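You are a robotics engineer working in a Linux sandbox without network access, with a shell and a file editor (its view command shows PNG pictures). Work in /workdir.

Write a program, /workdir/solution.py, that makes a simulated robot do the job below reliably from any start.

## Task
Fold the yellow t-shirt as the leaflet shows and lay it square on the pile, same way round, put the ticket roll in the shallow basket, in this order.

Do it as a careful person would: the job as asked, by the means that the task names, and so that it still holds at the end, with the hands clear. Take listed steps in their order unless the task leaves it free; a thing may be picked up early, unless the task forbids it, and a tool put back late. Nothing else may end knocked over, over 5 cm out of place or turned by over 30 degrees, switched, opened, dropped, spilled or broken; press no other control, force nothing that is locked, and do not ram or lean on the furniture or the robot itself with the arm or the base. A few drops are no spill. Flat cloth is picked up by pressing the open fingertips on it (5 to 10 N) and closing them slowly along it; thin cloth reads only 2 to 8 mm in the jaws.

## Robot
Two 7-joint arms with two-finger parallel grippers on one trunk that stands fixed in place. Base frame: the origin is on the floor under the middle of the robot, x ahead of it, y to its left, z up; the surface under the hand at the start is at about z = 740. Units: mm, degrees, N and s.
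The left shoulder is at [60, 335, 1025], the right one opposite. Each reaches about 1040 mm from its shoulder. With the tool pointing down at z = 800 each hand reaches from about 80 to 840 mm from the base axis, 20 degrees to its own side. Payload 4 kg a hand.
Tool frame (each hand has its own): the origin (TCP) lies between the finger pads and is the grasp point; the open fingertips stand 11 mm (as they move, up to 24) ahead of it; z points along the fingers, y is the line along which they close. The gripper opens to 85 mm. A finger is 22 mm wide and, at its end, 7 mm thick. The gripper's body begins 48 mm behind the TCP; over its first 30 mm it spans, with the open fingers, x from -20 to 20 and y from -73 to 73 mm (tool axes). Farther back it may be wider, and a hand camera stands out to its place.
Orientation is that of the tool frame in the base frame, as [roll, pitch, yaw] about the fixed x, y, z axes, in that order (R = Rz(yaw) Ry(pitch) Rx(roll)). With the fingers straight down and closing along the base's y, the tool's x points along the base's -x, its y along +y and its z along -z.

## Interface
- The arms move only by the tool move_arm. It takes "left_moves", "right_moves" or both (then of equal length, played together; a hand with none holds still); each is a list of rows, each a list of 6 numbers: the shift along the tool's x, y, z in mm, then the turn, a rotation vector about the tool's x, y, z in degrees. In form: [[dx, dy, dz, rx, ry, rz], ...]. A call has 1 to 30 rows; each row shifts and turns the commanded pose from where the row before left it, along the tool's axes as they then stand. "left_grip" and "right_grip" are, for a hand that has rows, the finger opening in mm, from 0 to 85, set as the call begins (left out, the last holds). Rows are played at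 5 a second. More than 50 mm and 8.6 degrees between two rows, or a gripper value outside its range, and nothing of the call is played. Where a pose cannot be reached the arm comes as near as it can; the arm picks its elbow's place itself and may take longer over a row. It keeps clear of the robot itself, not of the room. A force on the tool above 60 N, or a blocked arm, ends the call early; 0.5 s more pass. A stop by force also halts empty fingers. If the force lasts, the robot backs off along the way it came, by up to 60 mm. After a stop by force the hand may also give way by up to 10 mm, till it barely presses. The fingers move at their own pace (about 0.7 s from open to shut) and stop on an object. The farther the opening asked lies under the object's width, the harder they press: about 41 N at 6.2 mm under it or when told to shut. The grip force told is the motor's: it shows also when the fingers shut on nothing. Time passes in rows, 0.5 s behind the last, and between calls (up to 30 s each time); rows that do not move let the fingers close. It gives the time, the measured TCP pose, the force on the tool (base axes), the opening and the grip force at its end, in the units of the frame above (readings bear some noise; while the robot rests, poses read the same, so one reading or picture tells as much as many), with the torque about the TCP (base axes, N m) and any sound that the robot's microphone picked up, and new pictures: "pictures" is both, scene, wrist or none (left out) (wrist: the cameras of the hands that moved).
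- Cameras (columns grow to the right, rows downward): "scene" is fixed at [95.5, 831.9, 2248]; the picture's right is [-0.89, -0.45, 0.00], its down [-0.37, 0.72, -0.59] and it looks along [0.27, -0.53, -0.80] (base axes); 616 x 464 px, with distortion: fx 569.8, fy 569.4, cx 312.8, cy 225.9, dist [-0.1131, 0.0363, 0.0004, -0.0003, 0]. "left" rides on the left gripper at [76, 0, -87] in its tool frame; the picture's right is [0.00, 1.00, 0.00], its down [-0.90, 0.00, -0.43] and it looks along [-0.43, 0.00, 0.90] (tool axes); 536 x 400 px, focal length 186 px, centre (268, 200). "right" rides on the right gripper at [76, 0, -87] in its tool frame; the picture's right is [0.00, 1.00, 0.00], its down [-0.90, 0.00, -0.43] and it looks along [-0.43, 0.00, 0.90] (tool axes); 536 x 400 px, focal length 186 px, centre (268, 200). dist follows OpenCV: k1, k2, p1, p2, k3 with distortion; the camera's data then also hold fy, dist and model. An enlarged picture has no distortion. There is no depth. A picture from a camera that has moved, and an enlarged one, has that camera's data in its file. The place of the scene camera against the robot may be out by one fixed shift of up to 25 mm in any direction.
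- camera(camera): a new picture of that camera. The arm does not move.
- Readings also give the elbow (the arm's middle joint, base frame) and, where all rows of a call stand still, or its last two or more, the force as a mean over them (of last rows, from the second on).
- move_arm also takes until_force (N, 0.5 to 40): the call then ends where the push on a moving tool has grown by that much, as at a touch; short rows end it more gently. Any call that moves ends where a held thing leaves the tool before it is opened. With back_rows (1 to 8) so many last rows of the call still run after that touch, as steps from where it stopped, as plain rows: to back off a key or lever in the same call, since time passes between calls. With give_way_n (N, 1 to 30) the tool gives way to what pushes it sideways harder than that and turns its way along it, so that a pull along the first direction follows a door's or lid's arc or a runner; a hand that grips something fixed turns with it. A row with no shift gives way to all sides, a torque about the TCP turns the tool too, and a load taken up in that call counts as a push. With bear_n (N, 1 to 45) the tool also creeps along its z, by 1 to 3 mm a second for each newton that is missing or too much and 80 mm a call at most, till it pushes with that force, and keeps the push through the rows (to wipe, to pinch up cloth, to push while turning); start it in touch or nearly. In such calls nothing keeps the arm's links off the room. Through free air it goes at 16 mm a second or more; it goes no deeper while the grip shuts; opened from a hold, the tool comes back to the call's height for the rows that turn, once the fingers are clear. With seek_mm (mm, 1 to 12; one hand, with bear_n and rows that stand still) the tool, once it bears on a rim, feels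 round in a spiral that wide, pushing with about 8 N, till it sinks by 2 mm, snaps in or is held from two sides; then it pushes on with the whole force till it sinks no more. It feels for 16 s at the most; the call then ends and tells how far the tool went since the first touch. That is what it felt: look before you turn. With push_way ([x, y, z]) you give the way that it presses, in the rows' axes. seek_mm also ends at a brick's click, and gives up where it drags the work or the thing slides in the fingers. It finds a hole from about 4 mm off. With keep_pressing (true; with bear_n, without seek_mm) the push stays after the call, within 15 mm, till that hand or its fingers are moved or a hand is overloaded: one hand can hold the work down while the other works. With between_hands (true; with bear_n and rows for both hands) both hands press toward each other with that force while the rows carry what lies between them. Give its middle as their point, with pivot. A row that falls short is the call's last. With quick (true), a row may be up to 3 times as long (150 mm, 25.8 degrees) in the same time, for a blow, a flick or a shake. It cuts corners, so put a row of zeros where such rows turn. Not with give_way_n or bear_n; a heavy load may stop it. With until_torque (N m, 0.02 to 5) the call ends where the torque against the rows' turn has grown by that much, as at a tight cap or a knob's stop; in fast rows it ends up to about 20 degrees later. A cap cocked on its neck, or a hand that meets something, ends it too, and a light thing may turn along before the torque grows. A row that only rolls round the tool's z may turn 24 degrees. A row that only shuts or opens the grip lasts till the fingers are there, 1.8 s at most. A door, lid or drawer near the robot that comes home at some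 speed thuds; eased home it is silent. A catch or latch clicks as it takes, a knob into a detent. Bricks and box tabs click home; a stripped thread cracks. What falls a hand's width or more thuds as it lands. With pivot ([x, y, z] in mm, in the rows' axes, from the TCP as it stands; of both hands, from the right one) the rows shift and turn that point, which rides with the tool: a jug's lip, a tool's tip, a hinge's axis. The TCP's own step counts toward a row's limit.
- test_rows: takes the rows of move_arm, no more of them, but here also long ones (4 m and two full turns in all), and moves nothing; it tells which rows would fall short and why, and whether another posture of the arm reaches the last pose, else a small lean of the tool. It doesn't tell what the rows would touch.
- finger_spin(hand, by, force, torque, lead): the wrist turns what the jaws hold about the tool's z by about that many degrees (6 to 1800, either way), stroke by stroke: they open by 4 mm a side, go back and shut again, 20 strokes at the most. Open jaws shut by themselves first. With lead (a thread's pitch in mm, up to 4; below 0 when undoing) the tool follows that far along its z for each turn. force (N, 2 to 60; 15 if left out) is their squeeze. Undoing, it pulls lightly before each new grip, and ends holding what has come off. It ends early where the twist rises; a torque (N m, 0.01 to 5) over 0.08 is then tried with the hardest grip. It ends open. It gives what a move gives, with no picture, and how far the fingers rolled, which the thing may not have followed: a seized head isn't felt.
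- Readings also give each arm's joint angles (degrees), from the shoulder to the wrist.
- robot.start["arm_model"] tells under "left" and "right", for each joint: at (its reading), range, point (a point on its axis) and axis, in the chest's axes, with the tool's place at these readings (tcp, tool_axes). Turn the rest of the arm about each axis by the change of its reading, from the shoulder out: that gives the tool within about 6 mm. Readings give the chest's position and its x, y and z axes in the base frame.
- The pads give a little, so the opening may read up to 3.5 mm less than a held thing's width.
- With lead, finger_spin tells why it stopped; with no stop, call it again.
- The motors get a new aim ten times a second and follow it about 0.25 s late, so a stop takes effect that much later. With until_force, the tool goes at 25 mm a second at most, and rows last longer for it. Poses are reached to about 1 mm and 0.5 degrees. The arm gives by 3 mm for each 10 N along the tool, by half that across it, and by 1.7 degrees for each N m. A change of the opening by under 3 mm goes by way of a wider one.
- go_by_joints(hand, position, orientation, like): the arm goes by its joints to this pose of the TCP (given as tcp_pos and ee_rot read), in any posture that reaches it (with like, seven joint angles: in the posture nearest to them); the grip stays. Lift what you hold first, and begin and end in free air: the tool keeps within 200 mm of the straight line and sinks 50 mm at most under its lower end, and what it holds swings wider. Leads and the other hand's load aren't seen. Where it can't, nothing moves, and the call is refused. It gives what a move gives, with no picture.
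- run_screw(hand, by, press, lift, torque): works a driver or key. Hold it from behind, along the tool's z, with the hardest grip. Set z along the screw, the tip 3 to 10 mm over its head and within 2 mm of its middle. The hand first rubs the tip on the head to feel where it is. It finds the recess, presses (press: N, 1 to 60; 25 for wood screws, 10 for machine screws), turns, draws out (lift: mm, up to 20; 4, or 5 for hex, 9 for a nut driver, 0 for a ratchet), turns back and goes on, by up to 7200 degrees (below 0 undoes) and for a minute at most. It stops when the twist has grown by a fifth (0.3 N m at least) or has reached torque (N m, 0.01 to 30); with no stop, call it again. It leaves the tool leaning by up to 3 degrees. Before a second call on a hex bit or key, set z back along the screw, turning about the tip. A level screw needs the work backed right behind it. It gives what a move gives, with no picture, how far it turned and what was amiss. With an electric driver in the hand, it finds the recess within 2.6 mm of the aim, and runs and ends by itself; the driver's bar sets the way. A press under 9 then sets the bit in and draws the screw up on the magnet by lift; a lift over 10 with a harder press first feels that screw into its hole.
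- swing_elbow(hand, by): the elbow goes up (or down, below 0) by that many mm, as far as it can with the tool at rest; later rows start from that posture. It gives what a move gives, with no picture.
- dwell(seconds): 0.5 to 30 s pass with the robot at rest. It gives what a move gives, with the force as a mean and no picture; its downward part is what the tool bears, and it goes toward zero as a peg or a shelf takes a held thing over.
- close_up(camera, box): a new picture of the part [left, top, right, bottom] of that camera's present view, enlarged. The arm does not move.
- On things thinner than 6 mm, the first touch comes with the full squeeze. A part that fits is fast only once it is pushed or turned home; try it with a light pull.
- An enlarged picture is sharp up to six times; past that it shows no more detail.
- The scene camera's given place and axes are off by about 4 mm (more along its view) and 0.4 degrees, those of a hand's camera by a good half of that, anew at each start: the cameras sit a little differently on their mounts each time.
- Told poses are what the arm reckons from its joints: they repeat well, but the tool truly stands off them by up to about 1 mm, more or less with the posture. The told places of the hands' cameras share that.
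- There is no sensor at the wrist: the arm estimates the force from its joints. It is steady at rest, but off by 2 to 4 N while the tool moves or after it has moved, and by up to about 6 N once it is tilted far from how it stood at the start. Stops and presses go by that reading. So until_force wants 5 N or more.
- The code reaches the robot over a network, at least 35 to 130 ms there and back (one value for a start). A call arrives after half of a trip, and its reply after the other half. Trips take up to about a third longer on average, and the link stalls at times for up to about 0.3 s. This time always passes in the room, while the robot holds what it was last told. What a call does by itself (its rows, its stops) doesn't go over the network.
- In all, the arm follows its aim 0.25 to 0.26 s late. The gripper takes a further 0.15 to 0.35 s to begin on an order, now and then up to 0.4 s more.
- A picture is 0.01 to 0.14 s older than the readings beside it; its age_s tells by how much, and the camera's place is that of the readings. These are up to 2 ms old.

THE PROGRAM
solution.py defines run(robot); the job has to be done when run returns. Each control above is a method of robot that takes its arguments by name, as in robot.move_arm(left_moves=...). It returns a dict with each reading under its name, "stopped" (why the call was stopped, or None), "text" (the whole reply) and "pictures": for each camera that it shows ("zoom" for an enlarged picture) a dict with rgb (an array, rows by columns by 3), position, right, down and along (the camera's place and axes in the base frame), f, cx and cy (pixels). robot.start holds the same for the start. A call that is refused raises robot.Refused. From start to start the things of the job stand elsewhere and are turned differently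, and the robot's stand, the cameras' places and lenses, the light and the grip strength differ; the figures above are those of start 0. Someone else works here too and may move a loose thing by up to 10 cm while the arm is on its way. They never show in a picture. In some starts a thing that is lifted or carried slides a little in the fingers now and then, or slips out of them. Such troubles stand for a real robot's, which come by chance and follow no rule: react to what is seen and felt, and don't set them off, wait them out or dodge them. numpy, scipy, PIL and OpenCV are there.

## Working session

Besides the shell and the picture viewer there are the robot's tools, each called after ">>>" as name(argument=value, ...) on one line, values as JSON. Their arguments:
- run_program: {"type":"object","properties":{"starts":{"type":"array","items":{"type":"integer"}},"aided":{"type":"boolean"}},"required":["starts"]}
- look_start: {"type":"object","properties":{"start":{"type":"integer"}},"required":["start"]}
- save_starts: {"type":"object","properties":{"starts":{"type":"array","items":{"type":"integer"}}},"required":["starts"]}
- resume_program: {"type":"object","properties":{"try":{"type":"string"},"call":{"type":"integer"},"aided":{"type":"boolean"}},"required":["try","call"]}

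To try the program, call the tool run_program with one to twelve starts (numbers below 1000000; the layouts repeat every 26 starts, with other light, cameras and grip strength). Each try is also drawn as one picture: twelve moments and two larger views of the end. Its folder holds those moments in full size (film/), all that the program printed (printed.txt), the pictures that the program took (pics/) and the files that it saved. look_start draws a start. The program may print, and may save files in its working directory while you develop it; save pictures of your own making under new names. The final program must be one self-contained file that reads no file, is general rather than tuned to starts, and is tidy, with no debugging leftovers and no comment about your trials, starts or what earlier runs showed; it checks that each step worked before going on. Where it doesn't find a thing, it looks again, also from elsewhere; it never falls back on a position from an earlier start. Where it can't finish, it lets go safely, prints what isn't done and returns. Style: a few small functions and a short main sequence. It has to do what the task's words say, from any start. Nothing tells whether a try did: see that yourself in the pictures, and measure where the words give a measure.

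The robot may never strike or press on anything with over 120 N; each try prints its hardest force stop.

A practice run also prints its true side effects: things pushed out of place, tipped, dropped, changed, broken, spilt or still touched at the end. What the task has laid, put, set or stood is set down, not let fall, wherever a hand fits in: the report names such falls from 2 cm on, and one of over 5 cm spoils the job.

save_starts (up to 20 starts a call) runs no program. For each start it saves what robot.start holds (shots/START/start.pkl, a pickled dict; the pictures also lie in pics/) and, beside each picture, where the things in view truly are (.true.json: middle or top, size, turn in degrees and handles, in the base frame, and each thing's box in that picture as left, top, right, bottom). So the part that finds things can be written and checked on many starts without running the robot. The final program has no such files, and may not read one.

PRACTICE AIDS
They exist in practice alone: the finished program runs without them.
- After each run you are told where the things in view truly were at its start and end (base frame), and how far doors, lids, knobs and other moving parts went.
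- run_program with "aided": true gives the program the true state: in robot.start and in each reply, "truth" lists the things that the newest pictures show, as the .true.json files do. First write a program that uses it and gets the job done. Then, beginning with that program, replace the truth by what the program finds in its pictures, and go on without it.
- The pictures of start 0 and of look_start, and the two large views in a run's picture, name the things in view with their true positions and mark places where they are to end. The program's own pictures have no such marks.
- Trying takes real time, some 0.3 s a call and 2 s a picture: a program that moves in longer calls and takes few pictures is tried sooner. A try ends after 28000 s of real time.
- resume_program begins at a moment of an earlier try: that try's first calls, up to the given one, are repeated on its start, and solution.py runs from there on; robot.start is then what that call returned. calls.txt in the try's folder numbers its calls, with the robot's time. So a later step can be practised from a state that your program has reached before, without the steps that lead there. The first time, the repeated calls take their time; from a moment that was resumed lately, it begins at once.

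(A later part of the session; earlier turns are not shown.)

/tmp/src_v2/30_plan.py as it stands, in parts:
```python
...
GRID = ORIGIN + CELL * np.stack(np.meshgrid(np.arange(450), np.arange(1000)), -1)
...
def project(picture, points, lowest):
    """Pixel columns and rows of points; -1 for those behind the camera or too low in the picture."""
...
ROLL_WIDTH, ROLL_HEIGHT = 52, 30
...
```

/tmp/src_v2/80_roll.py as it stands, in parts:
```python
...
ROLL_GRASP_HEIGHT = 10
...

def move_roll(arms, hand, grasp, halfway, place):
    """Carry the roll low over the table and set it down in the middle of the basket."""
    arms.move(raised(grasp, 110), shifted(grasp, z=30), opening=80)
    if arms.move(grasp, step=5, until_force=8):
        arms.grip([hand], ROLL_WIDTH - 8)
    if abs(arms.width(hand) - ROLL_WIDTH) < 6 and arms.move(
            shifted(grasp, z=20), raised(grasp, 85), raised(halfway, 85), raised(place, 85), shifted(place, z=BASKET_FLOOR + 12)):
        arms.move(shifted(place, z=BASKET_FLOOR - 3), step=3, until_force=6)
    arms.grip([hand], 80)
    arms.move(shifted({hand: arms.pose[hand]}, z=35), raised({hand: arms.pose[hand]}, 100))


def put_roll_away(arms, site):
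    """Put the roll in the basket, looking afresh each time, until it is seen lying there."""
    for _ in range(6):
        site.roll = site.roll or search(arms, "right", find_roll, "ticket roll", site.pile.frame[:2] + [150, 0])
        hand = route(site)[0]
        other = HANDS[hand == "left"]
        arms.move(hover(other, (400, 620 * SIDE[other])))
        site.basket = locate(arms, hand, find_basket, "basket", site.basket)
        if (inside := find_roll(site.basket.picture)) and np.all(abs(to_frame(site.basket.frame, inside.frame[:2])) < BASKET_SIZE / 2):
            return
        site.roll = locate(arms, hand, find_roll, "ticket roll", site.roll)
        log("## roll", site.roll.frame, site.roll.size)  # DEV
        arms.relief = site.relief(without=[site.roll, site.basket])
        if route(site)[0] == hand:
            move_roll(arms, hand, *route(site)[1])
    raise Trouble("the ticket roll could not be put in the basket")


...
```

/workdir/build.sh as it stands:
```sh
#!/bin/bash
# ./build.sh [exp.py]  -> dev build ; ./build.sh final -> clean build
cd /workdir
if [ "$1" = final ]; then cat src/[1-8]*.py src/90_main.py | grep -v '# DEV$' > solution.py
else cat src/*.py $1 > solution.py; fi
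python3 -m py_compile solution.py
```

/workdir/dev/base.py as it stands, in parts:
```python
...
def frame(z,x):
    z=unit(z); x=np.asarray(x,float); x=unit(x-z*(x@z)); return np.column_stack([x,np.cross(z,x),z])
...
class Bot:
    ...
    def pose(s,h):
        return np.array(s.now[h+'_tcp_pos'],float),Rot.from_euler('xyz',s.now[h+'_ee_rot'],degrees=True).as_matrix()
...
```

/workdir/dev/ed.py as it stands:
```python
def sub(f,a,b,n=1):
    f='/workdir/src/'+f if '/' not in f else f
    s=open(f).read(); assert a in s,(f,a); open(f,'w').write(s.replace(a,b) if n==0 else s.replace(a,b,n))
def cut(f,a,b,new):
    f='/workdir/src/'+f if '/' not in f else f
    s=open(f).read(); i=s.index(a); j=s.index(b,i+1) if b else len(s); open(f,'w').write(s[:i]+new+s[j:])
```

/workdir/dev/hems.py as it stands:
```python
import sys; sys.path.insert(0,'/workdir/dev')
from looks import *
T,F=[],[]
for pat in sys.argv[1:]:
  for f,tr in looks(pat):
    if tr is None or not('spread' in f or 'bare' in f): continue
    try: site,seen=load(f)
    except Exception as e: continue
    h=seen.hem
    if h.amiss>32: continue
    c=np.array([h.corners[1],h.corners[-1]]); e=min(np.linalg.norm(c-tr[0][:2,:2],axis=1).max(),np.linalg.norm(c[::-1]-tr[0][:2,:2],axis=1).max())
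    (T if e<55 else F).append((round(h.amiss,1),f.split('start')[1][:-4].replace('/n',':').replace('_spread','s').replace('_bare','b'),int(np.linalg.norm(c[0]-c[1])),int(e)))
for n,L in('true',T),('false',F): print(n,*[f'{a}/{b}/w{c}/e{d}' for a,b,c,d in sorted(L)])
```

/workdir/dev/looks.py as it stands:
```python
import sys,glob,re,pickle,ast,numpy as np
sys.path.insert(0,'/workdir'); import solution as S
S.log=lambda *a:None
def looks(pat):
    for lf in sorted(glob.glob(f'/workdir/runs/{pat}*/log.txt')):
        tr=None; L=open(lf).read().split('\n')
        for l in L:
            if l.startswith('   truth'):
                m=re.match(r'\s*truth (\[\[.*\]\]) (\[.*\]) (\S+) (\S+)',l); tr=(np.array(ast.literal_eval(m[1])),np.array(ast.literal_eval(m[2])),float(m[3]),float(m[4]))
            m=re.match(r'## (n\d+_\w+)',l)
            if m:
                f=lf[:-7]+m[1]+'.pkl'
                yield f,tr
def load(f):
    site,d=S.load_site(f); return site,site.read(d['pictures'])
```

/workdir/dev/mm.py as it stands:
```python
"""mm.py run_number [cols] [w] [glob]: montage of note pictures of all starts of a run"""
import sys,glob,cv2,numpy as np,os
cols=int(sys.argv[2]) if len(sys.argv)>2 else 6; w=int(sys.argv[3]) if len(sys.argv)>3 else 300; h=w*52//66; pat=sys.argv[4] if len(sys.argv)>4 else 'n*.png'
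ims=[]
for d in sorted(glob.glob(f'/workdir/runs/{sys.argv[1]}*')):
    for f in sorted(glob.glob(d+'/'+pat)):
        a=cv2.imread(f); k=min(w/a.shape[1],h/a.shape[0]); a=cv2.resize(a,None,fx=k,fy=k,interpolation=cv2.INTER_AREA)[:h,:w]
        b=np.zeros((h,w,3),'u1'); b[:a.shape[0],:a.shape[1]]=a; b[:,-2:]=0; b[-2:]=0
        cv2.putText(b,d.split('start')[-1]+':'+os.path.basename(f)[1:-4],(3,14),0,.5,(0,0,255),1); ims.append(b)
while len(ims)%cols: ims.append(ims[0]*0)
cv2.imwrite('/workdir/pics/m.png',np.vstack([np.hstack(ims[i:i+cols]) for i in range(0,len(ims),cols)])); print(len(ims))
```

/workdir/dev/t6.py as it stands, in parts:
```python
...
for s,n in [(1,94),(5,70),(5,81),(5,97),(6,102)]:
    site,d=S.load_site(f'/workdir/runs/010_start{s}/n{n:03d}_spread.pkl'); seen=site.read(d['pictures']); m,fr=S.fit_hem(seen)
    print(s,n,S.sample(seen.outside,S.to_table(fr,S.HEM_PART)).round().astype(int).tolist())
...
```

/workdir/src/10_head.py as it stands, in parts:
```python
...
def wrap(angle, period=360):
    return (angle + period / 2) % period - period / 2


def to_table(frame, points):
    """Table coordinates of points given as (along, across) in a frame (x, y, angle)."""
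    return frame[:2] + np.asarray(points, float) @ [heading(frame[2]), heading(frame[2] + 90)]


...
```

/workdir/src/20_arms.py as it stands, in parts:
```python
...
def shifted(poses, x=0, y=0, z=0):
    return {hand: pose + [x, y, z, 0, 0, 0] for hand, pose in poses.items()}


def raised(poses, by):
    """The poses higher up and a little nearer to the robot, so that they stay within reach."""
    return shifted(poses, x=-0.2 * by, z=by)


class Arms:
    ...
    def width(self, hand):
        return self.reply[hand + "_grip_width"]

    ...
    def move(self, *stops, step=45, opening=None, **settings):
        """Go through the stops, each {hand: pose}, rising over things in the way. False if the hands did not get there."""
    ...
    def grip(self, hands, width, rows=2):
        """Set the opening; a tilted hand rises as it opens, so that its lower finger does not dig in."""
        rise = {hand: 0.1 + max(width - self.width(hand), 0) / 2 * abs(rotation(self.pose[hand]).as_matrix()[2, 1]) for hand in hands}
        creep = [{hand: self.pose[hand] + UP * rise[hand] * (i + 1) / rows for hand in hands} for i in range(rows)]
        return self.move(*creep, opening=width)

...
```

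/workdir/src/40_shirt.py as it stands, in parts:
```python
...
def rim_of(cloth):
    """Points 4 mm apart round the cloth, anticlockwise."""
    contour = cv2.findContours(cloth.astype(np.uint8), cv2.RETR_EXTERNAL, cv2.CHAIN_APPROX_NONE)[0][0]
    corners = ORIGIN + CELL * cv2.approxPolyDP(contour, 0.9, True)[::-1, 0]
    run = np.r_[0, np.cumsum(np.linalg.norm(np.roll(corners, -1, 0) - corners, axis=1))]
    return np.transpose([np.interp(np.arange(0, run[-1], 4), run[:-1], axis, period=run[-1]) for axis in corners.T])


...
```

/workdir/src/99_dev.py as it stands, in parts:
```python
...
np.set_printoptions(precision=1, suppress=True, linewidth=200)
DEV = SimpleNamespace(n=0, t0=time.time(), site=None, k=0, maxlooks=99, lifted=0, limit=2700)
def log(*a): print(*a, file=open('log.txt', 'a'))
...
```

```bash
cd /workdir && python3 - <<'E'
import sys; sys.path.insert(0,'dev')
from ed import *
cut('80_roll.py','def move_roll','def put_roll_away','''def set_down(arms, place):
    """Lower the roll until it touches. False if it met something higher up than the table or the basket's floor."""
    arms.move(shifted(place, z=-3), step=5, until_force=6)
    return all(arms.pose[hand][2] < pose[2] + 14 for hand, pose in place.items())


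def move_roll(arms, hand, grasp, halfway, place):
    """Carry the roll low over the table and set it down in the basket, or halfway if the basket's rim is in the way."""
    def held():
        return abs(arms.width(hand) - ROLL_WIDTH) < 6

    arms.move(raised(grasp, 110), shifted(grasp, z=30), opening=80)
    if arms.move(grasp, step=5, until_force=8):
        arms.grip([hand], ROLL_WIDTH - 9)
    if held() and arms.move(shifted(grasp, z=20), *[raised(pose, 85) for pose in (grasp, halfway, place)], shifted(place, z=70)):
        if not set_down(arms, place) and held():
            arms.move(raised(place, 85), raised(halfway, 85))
            set_down(arms, halfway)
    elif held():
        set_down(arms, shifted({hand: arms.pose[hand]}, z=ROLL_GRASP_HEIGHT - arms.pose[hand][2]))
    arms.grip([hand], 80)
    arms.move(shifted({hand: arms.pose[hand]}, z=35), raised({hand: arms.pose[hand]}, 100))


''')
sub('99_dev.py','limit=2700','limit=3000')
E
./build.sh && python3 dev/mock.py 19 | cut -c1-200; ./lg /tmp/mocklog19.txt 108 130 120
```

```text
19 calls 121 time 186 gap 32 @ 73 [] spread [286.  18.  16.] cpu 17
109 [17|167.7] put_roll_away r[335 -620 1114][0 0 0]  w85.0 
110 [17|169.4] put_roll_away>locate l[416 459 1054][0 0 0]  w85.0 
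112 [18|173.3] put_roll_away>locate l[673 -159 1051][0 27 -12]  w85.0 
## roll [748. -164. 45.] [51.9 51.9]
114 [18|175.4] g>move_roll l[744 -161 801][-36 22 -16]  w80.0 
115 [18|177.5] g>move_roll l[744 -161 771][-36 22 -16]  w80.0 
116 [18|178.6] move_roll>grip l[744 -161 772][-36 22 -16]  w43.0 
117 [18|179.7] move_roll>grip l[744 -161 772][-36 22 -16]  w80.0 
118 [18|181] g>move_roll l[724 -161 872][-36 22 -16]  w80.0 
119 [18|181.9] put_roll_away r[335 -620 1114][0 0 0]  w85.0 
120 [18|186] put_roll_away>locate l[416 459 1054][0 0 0]  w80.0 
```

```bash
cd /workdir && sed -i 's/ROLL_WIDTH - 9/ROLL_WIDTH - 8/' src/80_roll.py && ./build.sh && python3 dev/mock.py 19 | cut -c1-200
```

```text
19 calls 123 time 194 gap 32 @ 73 [] spread [286.  18.  16.] cpu 17
```

>>> run_program(starts=[0,12,15,18,5,1], aided=true)

```text
start 0: the program ran to its end; ended at 326 s after 139 calls; force stops 0; side effects: prize tee is still touched; picture: runs/019_start0/film.png
truly, at the start (base frame, mm): yellow t-shirt middle [469.0, 145.0, 782.0], its own corners (two of the hem, then the upper outer ends) [[444.0, 116.0, 746.0], [467.0, 170.0, 745.0], [464.0, 233.0, 745.0], [504.0, 85.0, 745.0]], the middle of its top edge [469.0, 191.0, 796.0], 18% lying open; ticket roll middle [785.0, -459.0, 755.0], turned 9.0 degrees; folded yellow t-shirt middle [451.0, -505.0, 771.0], turned -74.0 degrees; shallow basket middle [460.0, 148.0, 770.0], turned -102.0 degrees; folded yellow t-shirt middle [460.0, -493.0, 750.0], turned -76.0 degrees; raffle lollipop carton middle [780.0, 225.0, 890.0], turned -92.0 degrees; mint chew carton middle [780.0, -747.0, 890.0], turned -93.0 degrees
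truly, at the end (base frame, mm): yellow t-shirt middle [358.0, -152.0, 749.0], its own corners (two of the hem, then the upper outer ends) [[352.0, 12.0, 768.0], [428.0, -136.0, 748.0], [313.0, -301.0, 746.0], [542.0, -62.0, 741.0]], the middle of its top edge [426.0, -293.0, 742.0], 46% lying open; ticket roll middle [785.0, -459.0, 755.0], turned 9.0 degrees; shirt basket top [460.0, 148.0, 744.0], turned -102.0 degrees; shallow basket middle [460.0, 148.0, 770.0], turned -102.0 degrees; leaflet middle [751.0, -125.0, 873.0], turned -100.0 degrees; folded yellow t-shirt middle [460.0, -493.0, 750.0], turned -76.0 degrees; folded yellow t-shirt middle [451.0, -505.0, 771.0], turned -74.0 degrees; raffle lollipop carton middle [780.0, 225.0, 790.0], turned -88.0 degrees; raffle lollipop carton middle [780.0, 225.0, 890.0], turned -92.0 degrees

start 12: the program ran to its end; ended at 307 s after 144 calls; force stops 0; side effects: prize tee is still touched; picture: runs/019_start12/film.png
truly, at the start (base frame, mm): yellow t-shirt middle [635.0, 157.0, 782.0], its own corners (two of the hem, then the upper outer ends) [[640.0, 118.0, 746.0], [615.0, 172.0, 745.0], [567.0, 212.0, 745.0], [704.0, 141.0, 745.0]], the middle of its top edge [602.0, 188.0, 796.0], 18% lying open; ticket roll middle [779.0, -462.0, 755.0], turned 144.0 degrees; shallow basket middle [627.0, 152.0, 770.0], turned -55.0 degrees
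truly, at the end (base frame, mm): yellow t-shirt middle [754.0, -191.0, 1103.0], its own corners (two of the hem, then the upper outer ends) [[743.0, 33.0, 1147.0], [777.0, -118.0, 985.0], [774.0, -411.0, 1100.0], [751.0, -99.0, 953.0]], the middle of its top edge [720.0, -316.0, 1065.0], 21% lying open; ticket roll middle [779.0, -462.0, 755.0], turned 144.0 degrees; shirt basket top [627.0, 152.0, 744.0], turned -55.0 degrees; raffle lollipop carton middle [880.0, 225.0, 890.0], turned -92.0 degrees; raffle lollipop carton middle [1000.0, 225.0, 890.0], turned -92.0 degrees; raffle lollipop carton middle [880.0, 225.0, 790.0], turned -88.0 degrees; mint chew carton middle [880.0, -747.0, 890.0], turned -93.0 degrees

start 15: the program ran to its end; ended at 298 s after 134 calls; force stops 0; side effects: prize tee is still touched; picture: runs/019_start15/film.png
truly, at the start (base frame, mm): yellow t-shirt middle [407.0, 732.0, 782.0], its own corners (two of the hem, then the upper outer ends) [[380.0, 704.0, 746.0], [407.0, 756.0, 745.0], [408.0, 819.0, 745.0], [439.0, 669.0, 745.0]], the middle of its top edge [411.0, 777.0, 796.0], 18% lying open; ticket roll middle [719.0, -46.0, 755.0], turned 128.0 degrees; mint chew carton middle [730.0, -197.0, 890.0], turned -93.0 degrees; shallow basket middle [399.0, 735.0, 770.0], turned -106.0 degrees; mint chew carton middle [730.0, -197.0, 790.0], turned -89.0 degrees; leaflet middle [738.0, 383.0, 873.0], turned -95.0 degrees; raffle lollipop carton middle [730.0, 775.0, 890.0], turned -92.0 degrees
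truly, at the end (base frame, mm): yellow t-shirt middle [295.0, 239.0, 807.0], its own corners (two of the hem, then the upper outer ends) [[393.0, 323.0, 742.0], [302.0, 434.0, 861.0], [364.0, 227.0, 746.0], [316.0, 233.0, 814.0]], the middle of its top edge [315.0, 105.0, 827.0], 26% lying open; ticket roll middle [719.0, -46.0, 755.0], turned 128.0 degrees; shirt basket top [399.0, 735.0, 744.0], turned -106.0 degrees; folded yellow t-shirt middle [392.0, -100.0, 771.0], turned -82.0 degrees; folded yellow t-shirt middle [404.0, -90.0, 750.0], turned -84.0 degrees; shallow basket middle [399.0, 735.0, 770.0], turned -106.0 degrees; leaflet middle [738.0, 383.0, 873.0], turned -95.0 degrees

start 18: the program ran to its end; ended at 258 s after 127 calls; force stops 0; side effects: none; picture: runs/019_start18/film.png
truly, at the start (base frame, mm): yellow t-shirt middle [496.0, 190.0, 782.0], its own corners (two of the hem, then the upper outer ends) [[466.0, 165.0, 746.0], [498.0, 215.0, 745.0], [506.0, 277.0, 745.0], [521.0, 124.0, 745.0]], the middle of its top edge [504.0, 235.0, 796.0], 18% lying open; ticket roll middle [756.0, -443.0, 755.0], turned 165.0 degrees; folded yellow t-shirt middle [435.0, -590.0, 771.0], turned -86.0 degrees; folded yellow t-shirt middle [447.0, -584.0, 750.0], turned -89.0 degrees; shallow basket middle [488.0, 194.0, 770.0], turned -112.0 degrees; raffle lollipop carton middle [780.0, 275.0, 890.0], turned -92.0 degrees
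truly, at the end (base frame, mm): yellow t-shirt middle [429.0, -591.0, 798.0], its own corners (two of the hem, then the upper outer ends) [[499.0, -547.0, 785.0], [484.0, -657.0, 784.0], [475.0, -667.0, 790.0], [476.0, -513.0, 804.0]], the middle of its top edge [539.0, -592.0, 783.0], 27% lying open; ticket roll middle [490.0, 189.0, 759.0], turned -131.0 degrees; shirt basket top [488.0, 194.0, 744.0], turned -112.0 degrees; shallow basket middle [488.0, 194.0, 770.0], turned -112.0 degrees; raffle lollipop carton middle [780.0, 275.0, 890.0], turned -92.0 degrees

start 5: the program ran to its end; ended at 287 s after 140 calls; force stops 0; side effects: prize tee is still touched; picture: runs/019_start5/film.png
truly, at the start (base frame, mm): yellow t-shirt middle [531.0, 88.0, 782.0], its own corners (two of the hem, then the upper outer ends) [[498.0, 68.0, 746.0], [537.0, 112.0, 745.0], [554.0, 172.0, 745.0], [545.0, 19.0, 745.0]], the middle of its top edge [546.0, 131.0, 796.0], 18% lying open; ticket roll middle [743.0, -547.0, 755.0], turned 85.0 degrees; shallow basket middle [523.0, 93.0, 770.0], turned -121.0 degrees; raffle lollipop carton middle [830.0, 175.0, 890.0], turned -92.0 degrees; raffle lollipop carton middle [830.0, 175.0, 790.0], turned -88.0 degrees; raffle lollipop carton middle [950.0, 175.0, 890.0], turned -92.0 degrees
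truly, at the end (base frame, mm): yellow t-shirt middle [518.0, -215.0, 782.0], its own corners (two of the hem, then the upper outer ends) [[650.0, -91.0, 867.0], [638.0, -350.0, 870.0], [434.0, -396.0, 757.0], [484.0, -84.0, 756.0]], the middle of its top edge [520.0, -198.0, 761.0], 44% lying open; ticket roll middle [743.0, -547.0, 755.0], turned 85.0 degrees; shirt basket top [523.0, 93.0, 744.0], turned -121.0 degrees; folded yellow t-shirt middle [541.0, -553.0, 771.0], turned -60.0 degrees; folded yellow t-shirt middle [547.0, -548.0, 750.0], turned -63.0 degrees; shallow basket middle [523.0, 93.0, 770.0], turned -121.0 degrees; leaflet middle [905.0, -173.0, 873.0], turned -91.0 degrees; raffle lollipop carton middle [830.0, 175.0, 890.0], turned -92.0 degrees; raffle lollipop carton middle [830.0, 175.0, 790.0], turned -88.0 degrees; raffle sign middle [939.0, -607.0, 803.0], turned -90.0 degrees; raffle lollipop carton middle [950.0, 175.0, 890.0], turned -92.0 degrees; raffle lollipop carton middle [950.0, 175.0, 790.0], turned -88.0 degrees

start 1: the program ran to its end; ended at 253 s after 130 calls; force stops 0; side effects: none; picture: runs/019_start1/film.png
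truly, at the start (base frame, mm): yellow t-shirt middle [495.0, 383.0, 782.0], its own corners (two of the hem, then the upper outer ends) [[476.0, 349.0, 746.0], [488.0, 407.0, 745.0], [472.0, 467.0, 745.0], [542.0, 331.0, 745.0]], the middle of its top edge [486.0, 427.0, 796.0], 18% lying open; ticket roll middle [735.0, -332.0, 755.0], turned -91.0 degrees; shallow basket middle [486.0, 384.0, 770.0], turned -90.0 degrees; raffle lollipop carton middle [780.0, 425.0, 890.0], turned -92.0 degrees; raffle lollipop carton middle [780.0, 425.0, 790.0], turned -88.0 degrees; folded yellow t-shirt middle [489.0, -315.0, 771.0], turned -82.0 degrees; folded yellow t-shirt middle [501.0, -305.0, 750.0], turned -85.0 degrees
truly, at the end (base frame, mm): yellow t-shirt middle [469.0, -320.0, 801.0], its own corners (two of the hem, then the upper outer ends) [[530.0, -243.0, 793.0], [526.0, -364.0, 788.0], [534.0, -369.0, 814.0], [510.0, -250.0, 795.0]], the middle of its top edge [578.0, -329.0, 783.0], 25% lying open; ticket roll middle [485.0, 386.0, 759.0], turned -32.0 degrees; shirt basket top [486.0, 384.0, 744.0], turned -90.0 degrees; shallow basket middle [486.0, 384.0, 770.0], turned -90.0 degrees; raffle lollipop carton middle [780.0, 425.0, 890.0], turned -92.0 degrees
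```

```bash
cd /workdir; cat > sm <<'E'
#!/bin/bash
# sm RUN [width]: summary of events
for d in /workdir/runs/$1*; do echo "== ${d##*_}"; grep -e '^## n' -e '^## open' -e MISHAP -e '!! ' -e Error -e '^## slid' $d/log.txt | grep -v -e 'stops so far' -e '_bare' | sed "s/array//g; s/np.float[0-9]*//g; s/area [0-9.]*//; s/[(){}']//g; s/  */ /g; s/\[ /[/g; s/ *, */,/g; s/^## //; s/^\([0-9]*\) \[[0-9|.]*\] \([a-z_>]*\) .*!!/\1 \2/; s/\([0-9][0-9][0-9]\)\.[0-9]*/\1/g; s/\(\.[0-9]\)[0-9]*/\1/g; s/hand out of reach,approached as far as the arm can://; s/hem: \([0-9.inf]*\),[^]]*\]/hem \1/" | cut -c1-${2:-130}; done
E
chmod +x sm; ./sm 019 | head -90; python3 dev/mm.py 019 10 155
```

```text
== start0
n028_spread hem 38.8
35 spread_out>bare_the_hem>lay_lowest_far stopped in row 16 left hand: the force on the tool changed by as much as was asked; the 
46 spread_out>bare_the_hem>lay_lowest_far stopped in row 18 left hand: the force on the tool changed by as much as was asked; the 
n064_spread hem 14.4,fit: 9.5,[207,-123,-10.5]
open 8260 104 [19.6 -20. ]
n074_spread hem 32.1
!! MISHAP the shirt does not lie flat
n077_spread hem 31.9
84 spread_out>bare_the_hem>lay_lowest_far stopped in row 12 left hand: the force on the tool changed by as much as was asked; the 
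95 spread_out>bare_the_hem>lay_lowest_far stopped in row 20 left hand: the force on the tool changed by as much as was asked; the 
n112_spread hem 5.8,fit: 5.9,[202,-126,-9.1]
open 4256 0.0 [-2. -17.6]
n122_side fit: -20.2,[201,-132,-5.3]
123 fold_side>pinch>press left  row 9 row 9: the arm would meet the other arm; short by 33.0 mm and 6.0 degrees
!! MISHAP the hands were stopped on their way to the cloth
n126_spread hem 31.2
132 spread_out>bare_the_hem>lay_lowest_far stopped in row 15 right hand: the force on the tool changed by as much as was asked; th
== start1
n031_spread hem 38.3
38 spread_out>bare_the_hem>lay_lowest_far stopped in row 16 left hand: the force on the tool changed by as much as was asked; the 
49 spread_out>bare_the_hem>lay_lowest_far stopped in row 18 left hand: the force on the tool changed by as much as was asked; the 
n068_spread hem 10.7,fit: 8.1,[291,8.6,3.6]
open 4428 0.0 [-37.2 -7.2]
n078_side fit: -8.4,[291,10.3,4.7]
n088_box box: [515,20.4,1.7],[415,168],bulge: 9,dent: 13
slid [12.5 0.4] pull 13.1
n103_box box: [417,19.1,3.1],[203,165],bulge: 6,dent: 8
n115_pile pile: [482,-315,188],[215,178],overhang: 3,printed: 1604,None,at: [13.6,-1.3],ext: [-101,-79.5,101,113,-91.2,-77.9,78.5,
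125 put_roll_away>move_roll>set_down stopped in row 15 right hand: the force on the tool changed by as much as was asked; the comm
== start12
n033_spread hem 42.4
40 spread_out>bare_the_hem>lay_lowest_far stopped in row 15 left hand: the force on the tool changed by as much as was asked; the 
53 spread_out>bare_the_hem>lay_lowest_far stopped in row 17 left hand: the force on the tool changed by as much as was asked; the 
64 spread_out>bare_the_hem>lay_lowest_far stopped in row 17 left hand: the force on the tool changed by as much as was asked; the 
76 spread_out>bare_the_hem>lay_lowest_far stopped in row 18 left hand: the force on the tool changed by as much as was asked; the 
!! MISHAP the hem did not show
n085_spread hem 22.8
92 spread_out>bare_the_hem>lay_lowest_far stopped in row 12 left hand: the force on the tool changed by as much as was asked; the 
104 spread_out>bare_the_hem>lay_lowest_far stopped in row 11 left hand: the force on the tool changed by as much as was asked; the
115 spread_out>bare_the_hem>lay_lowest_far stopped in row 15 left hand: the force on the tool changed by as much as was asked; the
129 spread_out>bare_the_hem>lay_lowest_far stopped in row 13 right hand: the force on the tool changed by as much as was asked; th
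!! MISHAP the hem did not show
n138_spread hem 17.4
144 spread_out>bare_the_hem>lay_lowest_far stopped in row 15 left hand: the force on the tool changed by as much as was asked; the
== start15
n031_spread hem 25.6
48 spread_out>bare_the_hem>lay_lowest_far stopped in row 18 right hand: the force on the tool changed by as much as was asked; the
70 spread_out>bare_the_hem>lay_lowest_far stopped in row 17 right hand: the force on the tool changed by as much as was asked; the
!! MISHAP the hem did not show
n079_spread hem 35.0
86 spread_out>bare_the_hem>lay_lowest_far stopped in row 12 right hand: the force on the tool changed by as much as was asked; the
97 spread_out>bare_the_hem>lay_lowest_far stopped in row 16 right hand: the force on the tool changed by as much as was asked; the
109 spread_out>bare_the_hem>lay_lowest_far stopped in row 15 right hand: the force on the tool changed by as much as was asked; th
120 spread_out>bare_the_hem>lay_lowest_far stopped in row 22 right hand: the force on the tool changed by as much as was asked; th
!! MISHAP the hem did not show
n129_spread hem 27.7
== start18
n030_spread hem: inf,None
37 spread_out>bare_the_hem>lay_lowest_far stopped in row 14 right hand: the force on the tool changed by as much as was asked; the
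49 spread_out>bare_the_hem>lay_lowest_far stopped in row 13 left hand: the force on the tool changed by as much as was asked; the 
n068_spread hem 16.6,fit: 6.8,[286,-186,-0.1]
open 712 816 [-33.6 -50.7]
n078_side fit: -7.1,[286,-190,1.9]
n088_box box: [508,-193,0.9],[422,180 ],bulge: 10,dent: 10
slid [-4.8 -0.1] pull 20.0
n101_box box: [407,-197,1. ],[204,188],bulge: 9,dent: 8
n112_pile pile: [434,-591,182],[217,182 ],overhang: 6,printed: 1832,None,at: [-2.,-3.9],ext: [-112,-94.5,93.1,106,-93.4,-78.4,83.7
122 put_roll_away>move_roll>set_down stopped in row 15 right hand: the force on the tool changed by as much as was asked; the comm
== start5
n031_spread hem 50.5
38 spread_out>bare_the_hem>lay_lowest_far stopped in row 10 left hand: the force on the tool changed by as much as was asked; the 
50 spread_out>bare_the_hem>lay_lowest_far stopped in row 14 left hand: the force on the tool changed by as much as was asked; the 
61 spread_out>bare_the_hem>lay_lowest_far stopped in row 16 left hand: the force on the tool changed by as much as was asked; the 
72 spread_out>bare_the_hem>lay_lowest_far stopped in row 16 left hand: the force on the tool changed by as much as was asked; the 
!! MISHAP the hem did not show
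n081_spread hem: inf,None
92 spread_out>bare_the_hem>lay_lowest_far stopped in row 18 left hand: the force on the tool changed by as much as was asked; the 
105 spread_out>bare_the_hem>lay_lowest_far stopped in row 21 left hand: the force on the tool changed by as much as was asked; the
116 spread_out>bare_the_hem>lay_lowest_far stopped in row 20 left hand: the force on the tool changed by as much as was asked; the
129 spread_out>bare_the_hem>lay_lowest_far stopped in row 17 left hand: the force on the tool changed by as much as was asked; the
60
```

View /workdir/pics/m.png

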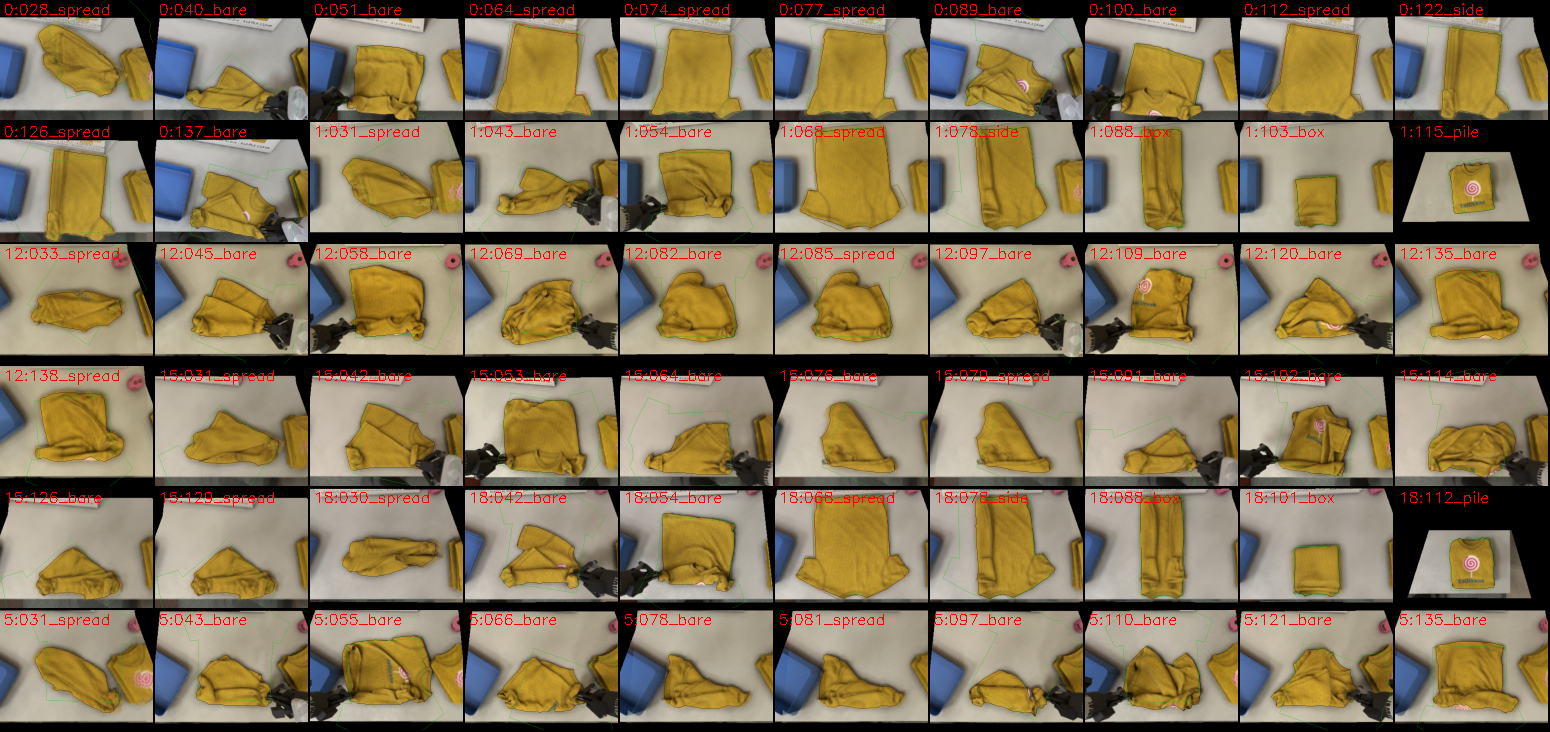

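```bash
cd /workdir && sed -i "s/grep -v -e 'stops so far'/grep -v -e 'as much as was asked' -e 'stops so far'/" sm; (cd /tmp; python3 /workdir/dev/hems.py 019); cat > dev/tv.py <<'E'
"""tv.py cols W run start:call ...: plan views with the true corners (hem red, sleeves blue, neck white)"""
import sys; sys.path.insert(0,'/workdir/dev')
from looks import *
import cv2,os
os.chdir('/tmp'); cols,W=int(sys.argv[1]),int(sys.argv[2]); ims=[]
L=list(looks(sys.argv[3]))
for key in sys.argv[4:]:
    s,n=key.split(':')
    for f,tr in L:
        if f'start{s}/' in f and (f'/n{n}' in f):
            site,seen=load(f); pics=pickle.load(open(f,'rb'))['pictures']; R=int(os.environ.get('R',240))
            pts=S.GRID[seen.cloth]; c=(pts.min(0)+pts.max(0))/2; k=W/(2*R)
            a,b=np.meshgrid(R-np.arange(W)/k,R-np.arange(W)/k,indexing='ij'); P=np.dstack([a+c[0],b+c[1],np.full(a.shape,744)])
            p=pics[int(os.environ.get('V',0))%len(pics)]; u,v=S.project(p,P,9); im=cv2.remap(np.ascontiguousarray(p['rgb'][...,::-1]),u,v,1)
            q=lambda p:(int((R-(p[1]-c[1]))*k),int((R-(p[0]-c[0]))*k))
            if tr is not None:
                for i,p in enumerate([*tr[0],tr[1]]): cv2.circle(im,q(p),4,[(0,0,255),(0,0,255),(255,0,0),(255,0,0),(255,255,255)][i],-1)
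            if os.environ.get('RIM'): cv2.polylines(im,[np.array([q(p) for p in S.rim_of(seen.cloth)])],True,(0,0,0),1)
            if seen.hem.amiss<99:
                for p in seen.hem.corners.values(): cv2.circle(im,q(p),7,(0,200,0),1)
            cv2.putText(im,f'{s}:{os.path.basename(f)[1:4]} {seen.hem.amiss:.0f}',(2,13),0,.5,(0,0,255),1); ims.append(im)
while len(ims)%cols: ims.append(ims[0]*0)
cv2.imwrite('/workdir/pics/m.png',np.vstack([np.hstack(ims[i:i+cols]) for i in range(0,len(ims),cols)]))
E
python3 dev/tv.py 5 290 019 12:058 12:069 12:109 12:135 15:053 15:064 15:076 15:102 5:055 5:066 5:078 5:110 0:064 0:074 1:068
```

```text
true 5.5/0:100b/w299/e5 5.8/0:112s/w290/e11 8.2/18:054b/w304/e9 10.3/1:054b/w299/e11 10.7/1:068s/w277/e10 12.6/5:135b/w288/e30 14.4/0:064s/w262/e15 14.5/0:051b/w286/e9 16.7/18:068s/w269/e14 17.4/12:135b/w260/e41 17.4/12:138s/w259/e42 17.4/15:102b/w278/e27
false 18.9/5:055b/w322/e282 20.5/12:058b/w268/e273 21.7/12:109b/w300/e245 22.3/12:082b/w298/e266 22.8/12:085s/w302/e269 23.9/5:110b/w295/e297 25.7/15:031s/w282/e283 26.7/15:126b/w260/e277 26.9/12:097b/w286/e290 27.4/15:042b/w289/e87 27.7/15:129s/w255/e278 29.5/0:089b/w293/e228 29.5/12:045b/w249/e100 30.6/12:120b/w288/e186 31.3/0:126s/w314/e324 31.7/15:064b/w199/e94 32.0/0:077s/w300/e360
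```

View /workdir/pics/m.png

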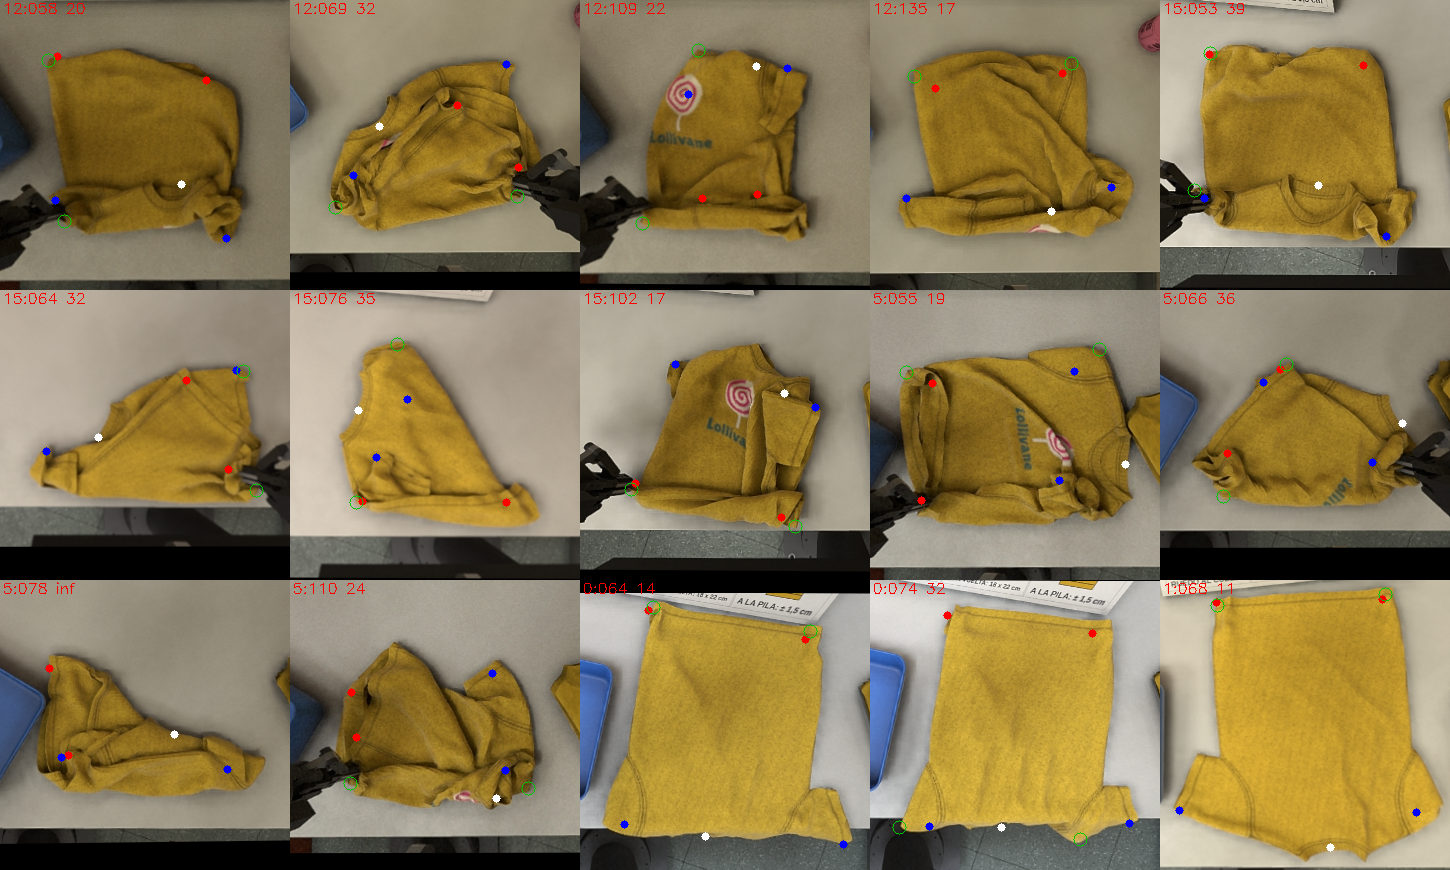

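```bash
cd /workdir && V=1 L=225 W=115 K=1.05 python3 dev/pv.py 16 6 runs/019_start1/n088_box.pkl runs/019_start1/n103_box.pkl runs/019_start1/n115_pile.pkl runs/019_start18/n088_box.pkl runs/019_start18/n101_box.pkl runs/019_start18/n112_pile.pkl; for s in 1 18; do grep -A1 -e 'fold_side \[' runs/019_start$s/log.txt | grep '##'; grep -B3 '_pile area' runs/019_start$s/log.txt | grep truth | tail -1; grep 'pinch>grip' runs/019_start$s/log.txt | tail -4 | grep -o ' w[0-9.]*' | tr -d '\n'; echo; done; ./lg 019_start0 122 123 220 | cut -c1-220; sed -n 122,123p runs/019_start0/joints.txt
```

```text
## fold_side [291.6   8.6   3.6] 1 90.0 [ 92.6 194.  420.4 129.2]
## fold_side [291.5  10.3   4.7] -1 94.21543456564932 [  85.5 -185.9  417.3 -130.5]
   truth [[530, -243, 793], [526, -364, 788], [534, -369, 814], [510, -250, 795]] [578.0, -329.0, 783.0] 0.25 838.0
 w4.8 w3.0 w4.1 w4.1 w5.5 w6.3 w5.5 w8.5
## fold_side [ 286.  -186.1   -0.1] 1 90.0 [ 87.7 194.2 417.7 133.4]
## fold_side [ 286.  -190.6    1.9] -1 93.58033846739602 [  85.6 -194.4  409.2 -122.8]
   truth [[499, -547, 785], [484, -657, 784], [475, -667, 790], [476, -513, 804]] [539.0, -592.0, 783.0] 0.27 821.0
 w4.4 w2.7 w2.7 w4.4 w3.2 w1.5 w4.4 w6.0
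123 [2694|291] pinch>press l[285 -266 914][-58 8 -16] F[1 0 0] w31.9 r[544 -317 897][-4 4 -1] F[0 -1 -1] w32.3 !! left hand out of reach,approached as far as the arm can: row 9 (row 9: the arm would meet the other arm; s
!! MISHAP the hands were stopped on their way to the cloth
122
123 [54, 42, -30, 78, 31, 49, -34] [231, 106, 1337] [-32, 43, -57, 95, 42, 62, -42] [296, -485, 1337]
```

View /workdir/pics/m.png

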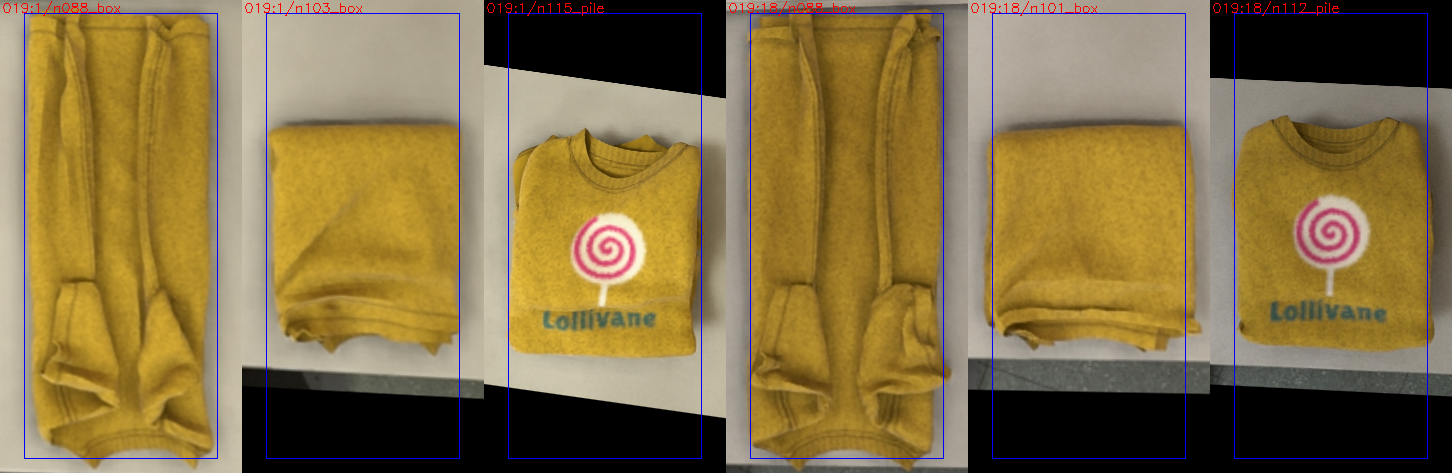

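```bash
cd /workdir && cat > dev/hm.py <<'E'
"""hm.py pkl...: height maps by plane sweep between the two pictures"""
import sys,pickle,cv2,numpy as np
sys.path.insert(0,'/workdir'); import solution as S
ims=[]
for f in sys.argv[1:]:
    d=pickle.load(open(f,'rb')); k=d['k']; b=k.get('pile') or k.get('box'); fr=b.frame.copy(); fr[2]=S.wrap(fr[2],180); z0=42 if 'pile' in k else 0
    a,c=np.meshgrid(np.arange(225,-225,-1.),np.arange(110,-110,-1.),indexing='ij'); P=S.to_table(fr,np.dstack([a,c])); sc=[]; H=np.arange(-4,70,2)
    for h in H:
        g=[]
        for p in d['pictures']:
            u,v=S.project(p,np.dstack([P,np.full(a.shape,740+z0+h)]),9); im=cv2.remap(p['rgb'][...,:2].mean(2).astype('f4'),u,v,1); im=cv2.GaussianBlur(im,(0,0),1.2)-cv2.GaussianBlur(im,(0,0),5); g.append(im/np.sqrt(cv2.GaussianBlur(im*im,(0,0),5)+.3))
        sc.append(cv2.GaussianBlur(g[0]*g[1],(0,0),9))
    hm=H[np.argmax(sc,0)]; m=(abs(a)<b.size[0]/2-12)&(abs(c)<b.size[1]/2-12); print(f[-28:],np.percentile(hm[m],[5,25,50,75,95]))
    im=cv2.applyColorMap(np.clip(hm*4,0,255).astype('u1'),cv2.COLORMAP_JET); im[~((abs(a)<b.size[0]/2)&(abs(c)<b.size[1]/2))]=0; ims.append(im)
cv2.imwrite('/workdir/pics/m.png',np.hstack(ims))
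E
python3 dev/hm.py runs/019_start1/n088_box.pkl runs/019_start1/n103_box.pkl runs/019_start18/n088_box.pkl runs/019_start18/n101_box.pkl; for s in 1 18; do awk '/^[0-9]+ /{n=$1;w=$3} /truth/&&n>66{printf "%s:%s ",n,$NF}' runs/019_start$s/log.txt | sed 's/\.0//g'; echo; done; python3 - <<'E'
import cv2,glob,numpy as np
m=cv2.imread('/workdir/pics/m.png'); o=[]
for s in (1,18):
    a=cv2.imread(sorted(glob.glob(f'/workdir/runs/019_start{s}/film/*'))[-1]); y,x=(150,400) if s==1 else (110,330); o.append(cv2.resize(a[y-20:y+100,x-60:x+120],(338,225),interpolation=cv2.INTER_CUBIC))
cv2.imwrite('/workdir/pics/m.png',np.hstack([m,np.vstack(o)]))
E
```

```text
runs/019_start1/n088_box.pkl [ 8. 14. 18. 32. 62.]
runs/019_start1/n103_box.pkl [12. 28. 34. 38. 58.]
uns/019_start18/n088_box.pkl [ 4.  8. 14. 20. 54.]
uns/019_start18/n101_box.pkl [16. 22. 26. 30. 38.]
70:770 72:769 73:774 74:776 75:771 79:771 80:771 82:771 83:778 84:782 85:787 89:786 90:786 93:787 94:796 95:882 95:881 98:796 99:794 100:783 107:783 109:784 110:878 111:837 112:837 113:838 
70:765 72:764 73:779 74:775 75:776 80:776 81:776 82:777 83:786 84:785 85:777 86:777 89:776 90:776 91:776 92:787 93:866 96:783 97:787 98:782 105:781 106:782 107:898 108:820 109:821 
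```

View /workdir/pics/m.png

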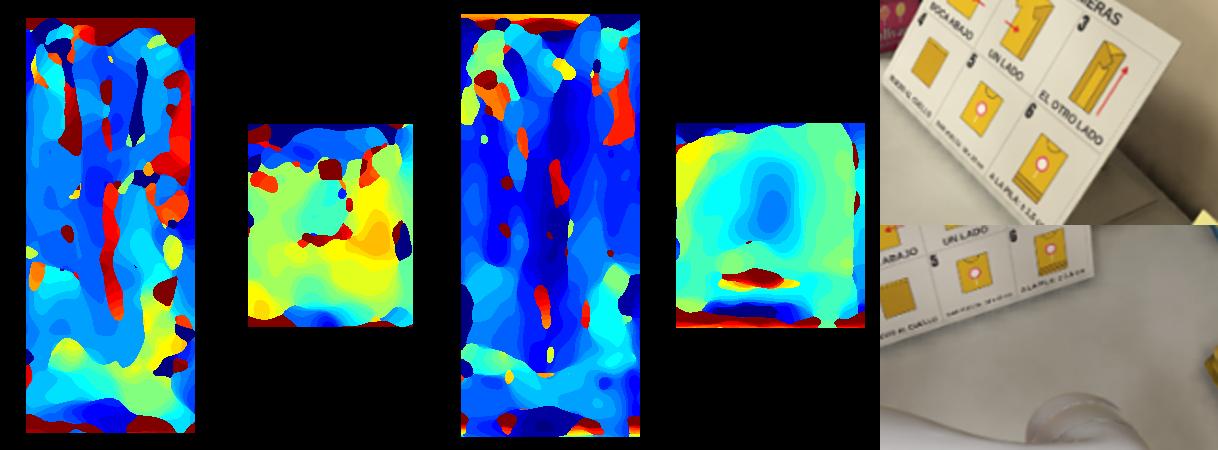

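```bash
cd /workdir && cat > dev/fin.py <<'E'
"""fin.py RUN...: for each finished try, the last plan of the pile and the scene camera's last view of it"""
import sys,glob,pickle,cv2,numpy as np,json,os
sys.path.insert(0,'/workdir'); import solution as S
ims=[]; W=int(os.environ.get('W',240))
for r in sys.argv[1:]:
  for d in sorted(glob.glob(f'/workdir/runs/{r}*')):
    fs=sorted(glob.glob(d+'/n*_pile.pkl'))
    if not fs: continue
    k=pickle.load(open(fs[-1],'rb')); fr=k['k']['pile'].frame.copy(); fr[2]-=180; p=k['pictures'][0]; s=int(d.split('start')[1])
    a,c=np.meshgrid(np.linspace(135,-135,W),np.linspace(135,-135,W),indexing='ij'); u,v=S.project(p,np.dstack([S.to_table(fr,np.dstack([a,c])),np.full(a.shape,800)]),9)
    im=cv2.remap(np.ascontiguousarray(p['rgb'][...,::-1]),u,v,1); q=lambda a,c:(int((135-c)*W/270),int((135-a)*W/270)); cv2.rectangle(im,q(110,91),q(-110,-91),(255,0,0),1)
    cv2.putText(im,d[-12:].replace('_start',':').split('/')[-1],(2,12),0,.45,(0,0,255),1)
    cam=pickle.load(open(f'/workdir/shots/{s%26}/start.pkl','rb'))['pictures']['scene']; f=cv2.imread(sorted(glob.glob(d+'/film/*'))[-1]); K=f.shape[1]/616
    u,v=S.project(cam,np.array([*fr[:2],790]),9); R=50; u=np.clip(u,R,616-R); v=np.clip(v,R,464-R)
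    ims.append(np.vstack([im,cv2.resize(f[int((v-R)*K):int((v+R)*K),int((u-R)*K):int((u+R)*K)],(W,W),interpolation=cv2.INTER_CUBIC)]))
n=6
while len(ims)>n and len(ims)%n: ims.append(ims[0]*0)
cv2.imwrite('/workdir/pics/m.png',np.vstack([np.hstack(ims[i:i+n]) for i in range(0,len(ims),n)]))
E
W=300 python3 dev/fin.py 018 019
```

```text
(no output)
```

View /workdir/pics/m.png

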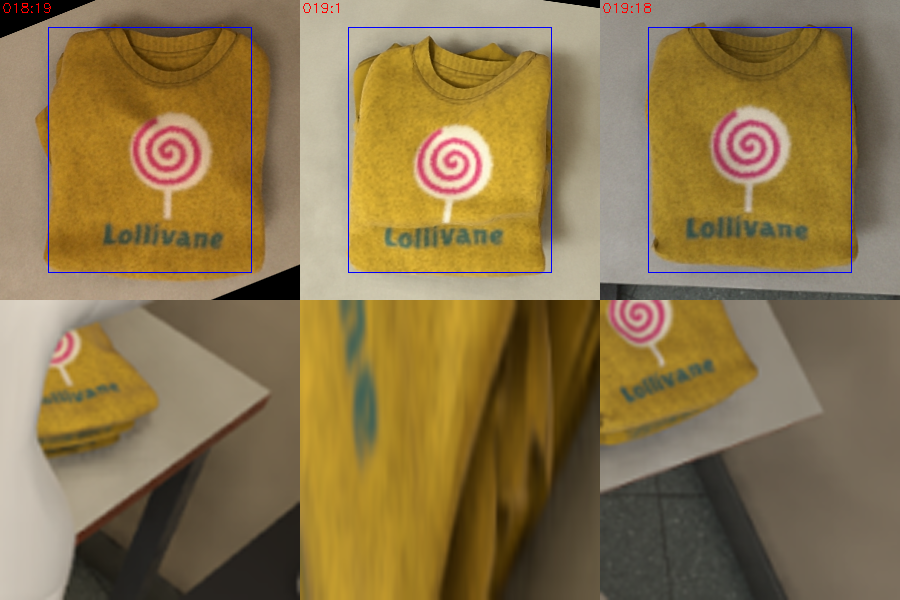

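```bash
cd /workdir && ls runs/019_start1/film; python3 - <<'E'
import cv2,glob,numpy as np
a=cv2.imread(sorted(glob.glob('/workdir/runs/019_start1/film/*'))[-1]); print(a.shape)
b=cv2.imread('/workdir/runs/019_start1/film.png')[600:]
cv2.imwrite('/workdir/pics/m.png',np.hstack([cv2.resize(a,(531,400),interpolation=cv2.INTER_AREA),b[:,690:1230]]))
E
```

```text
00_0s.png
01_17s.png
02_36s.png
03_55s.png
04_77s.png
05_95s.png
06_111s.png
07_134s.png
08_160s.png
09_188s.png
10_212s.png
11_253s.png
(400, 640, 3)
```

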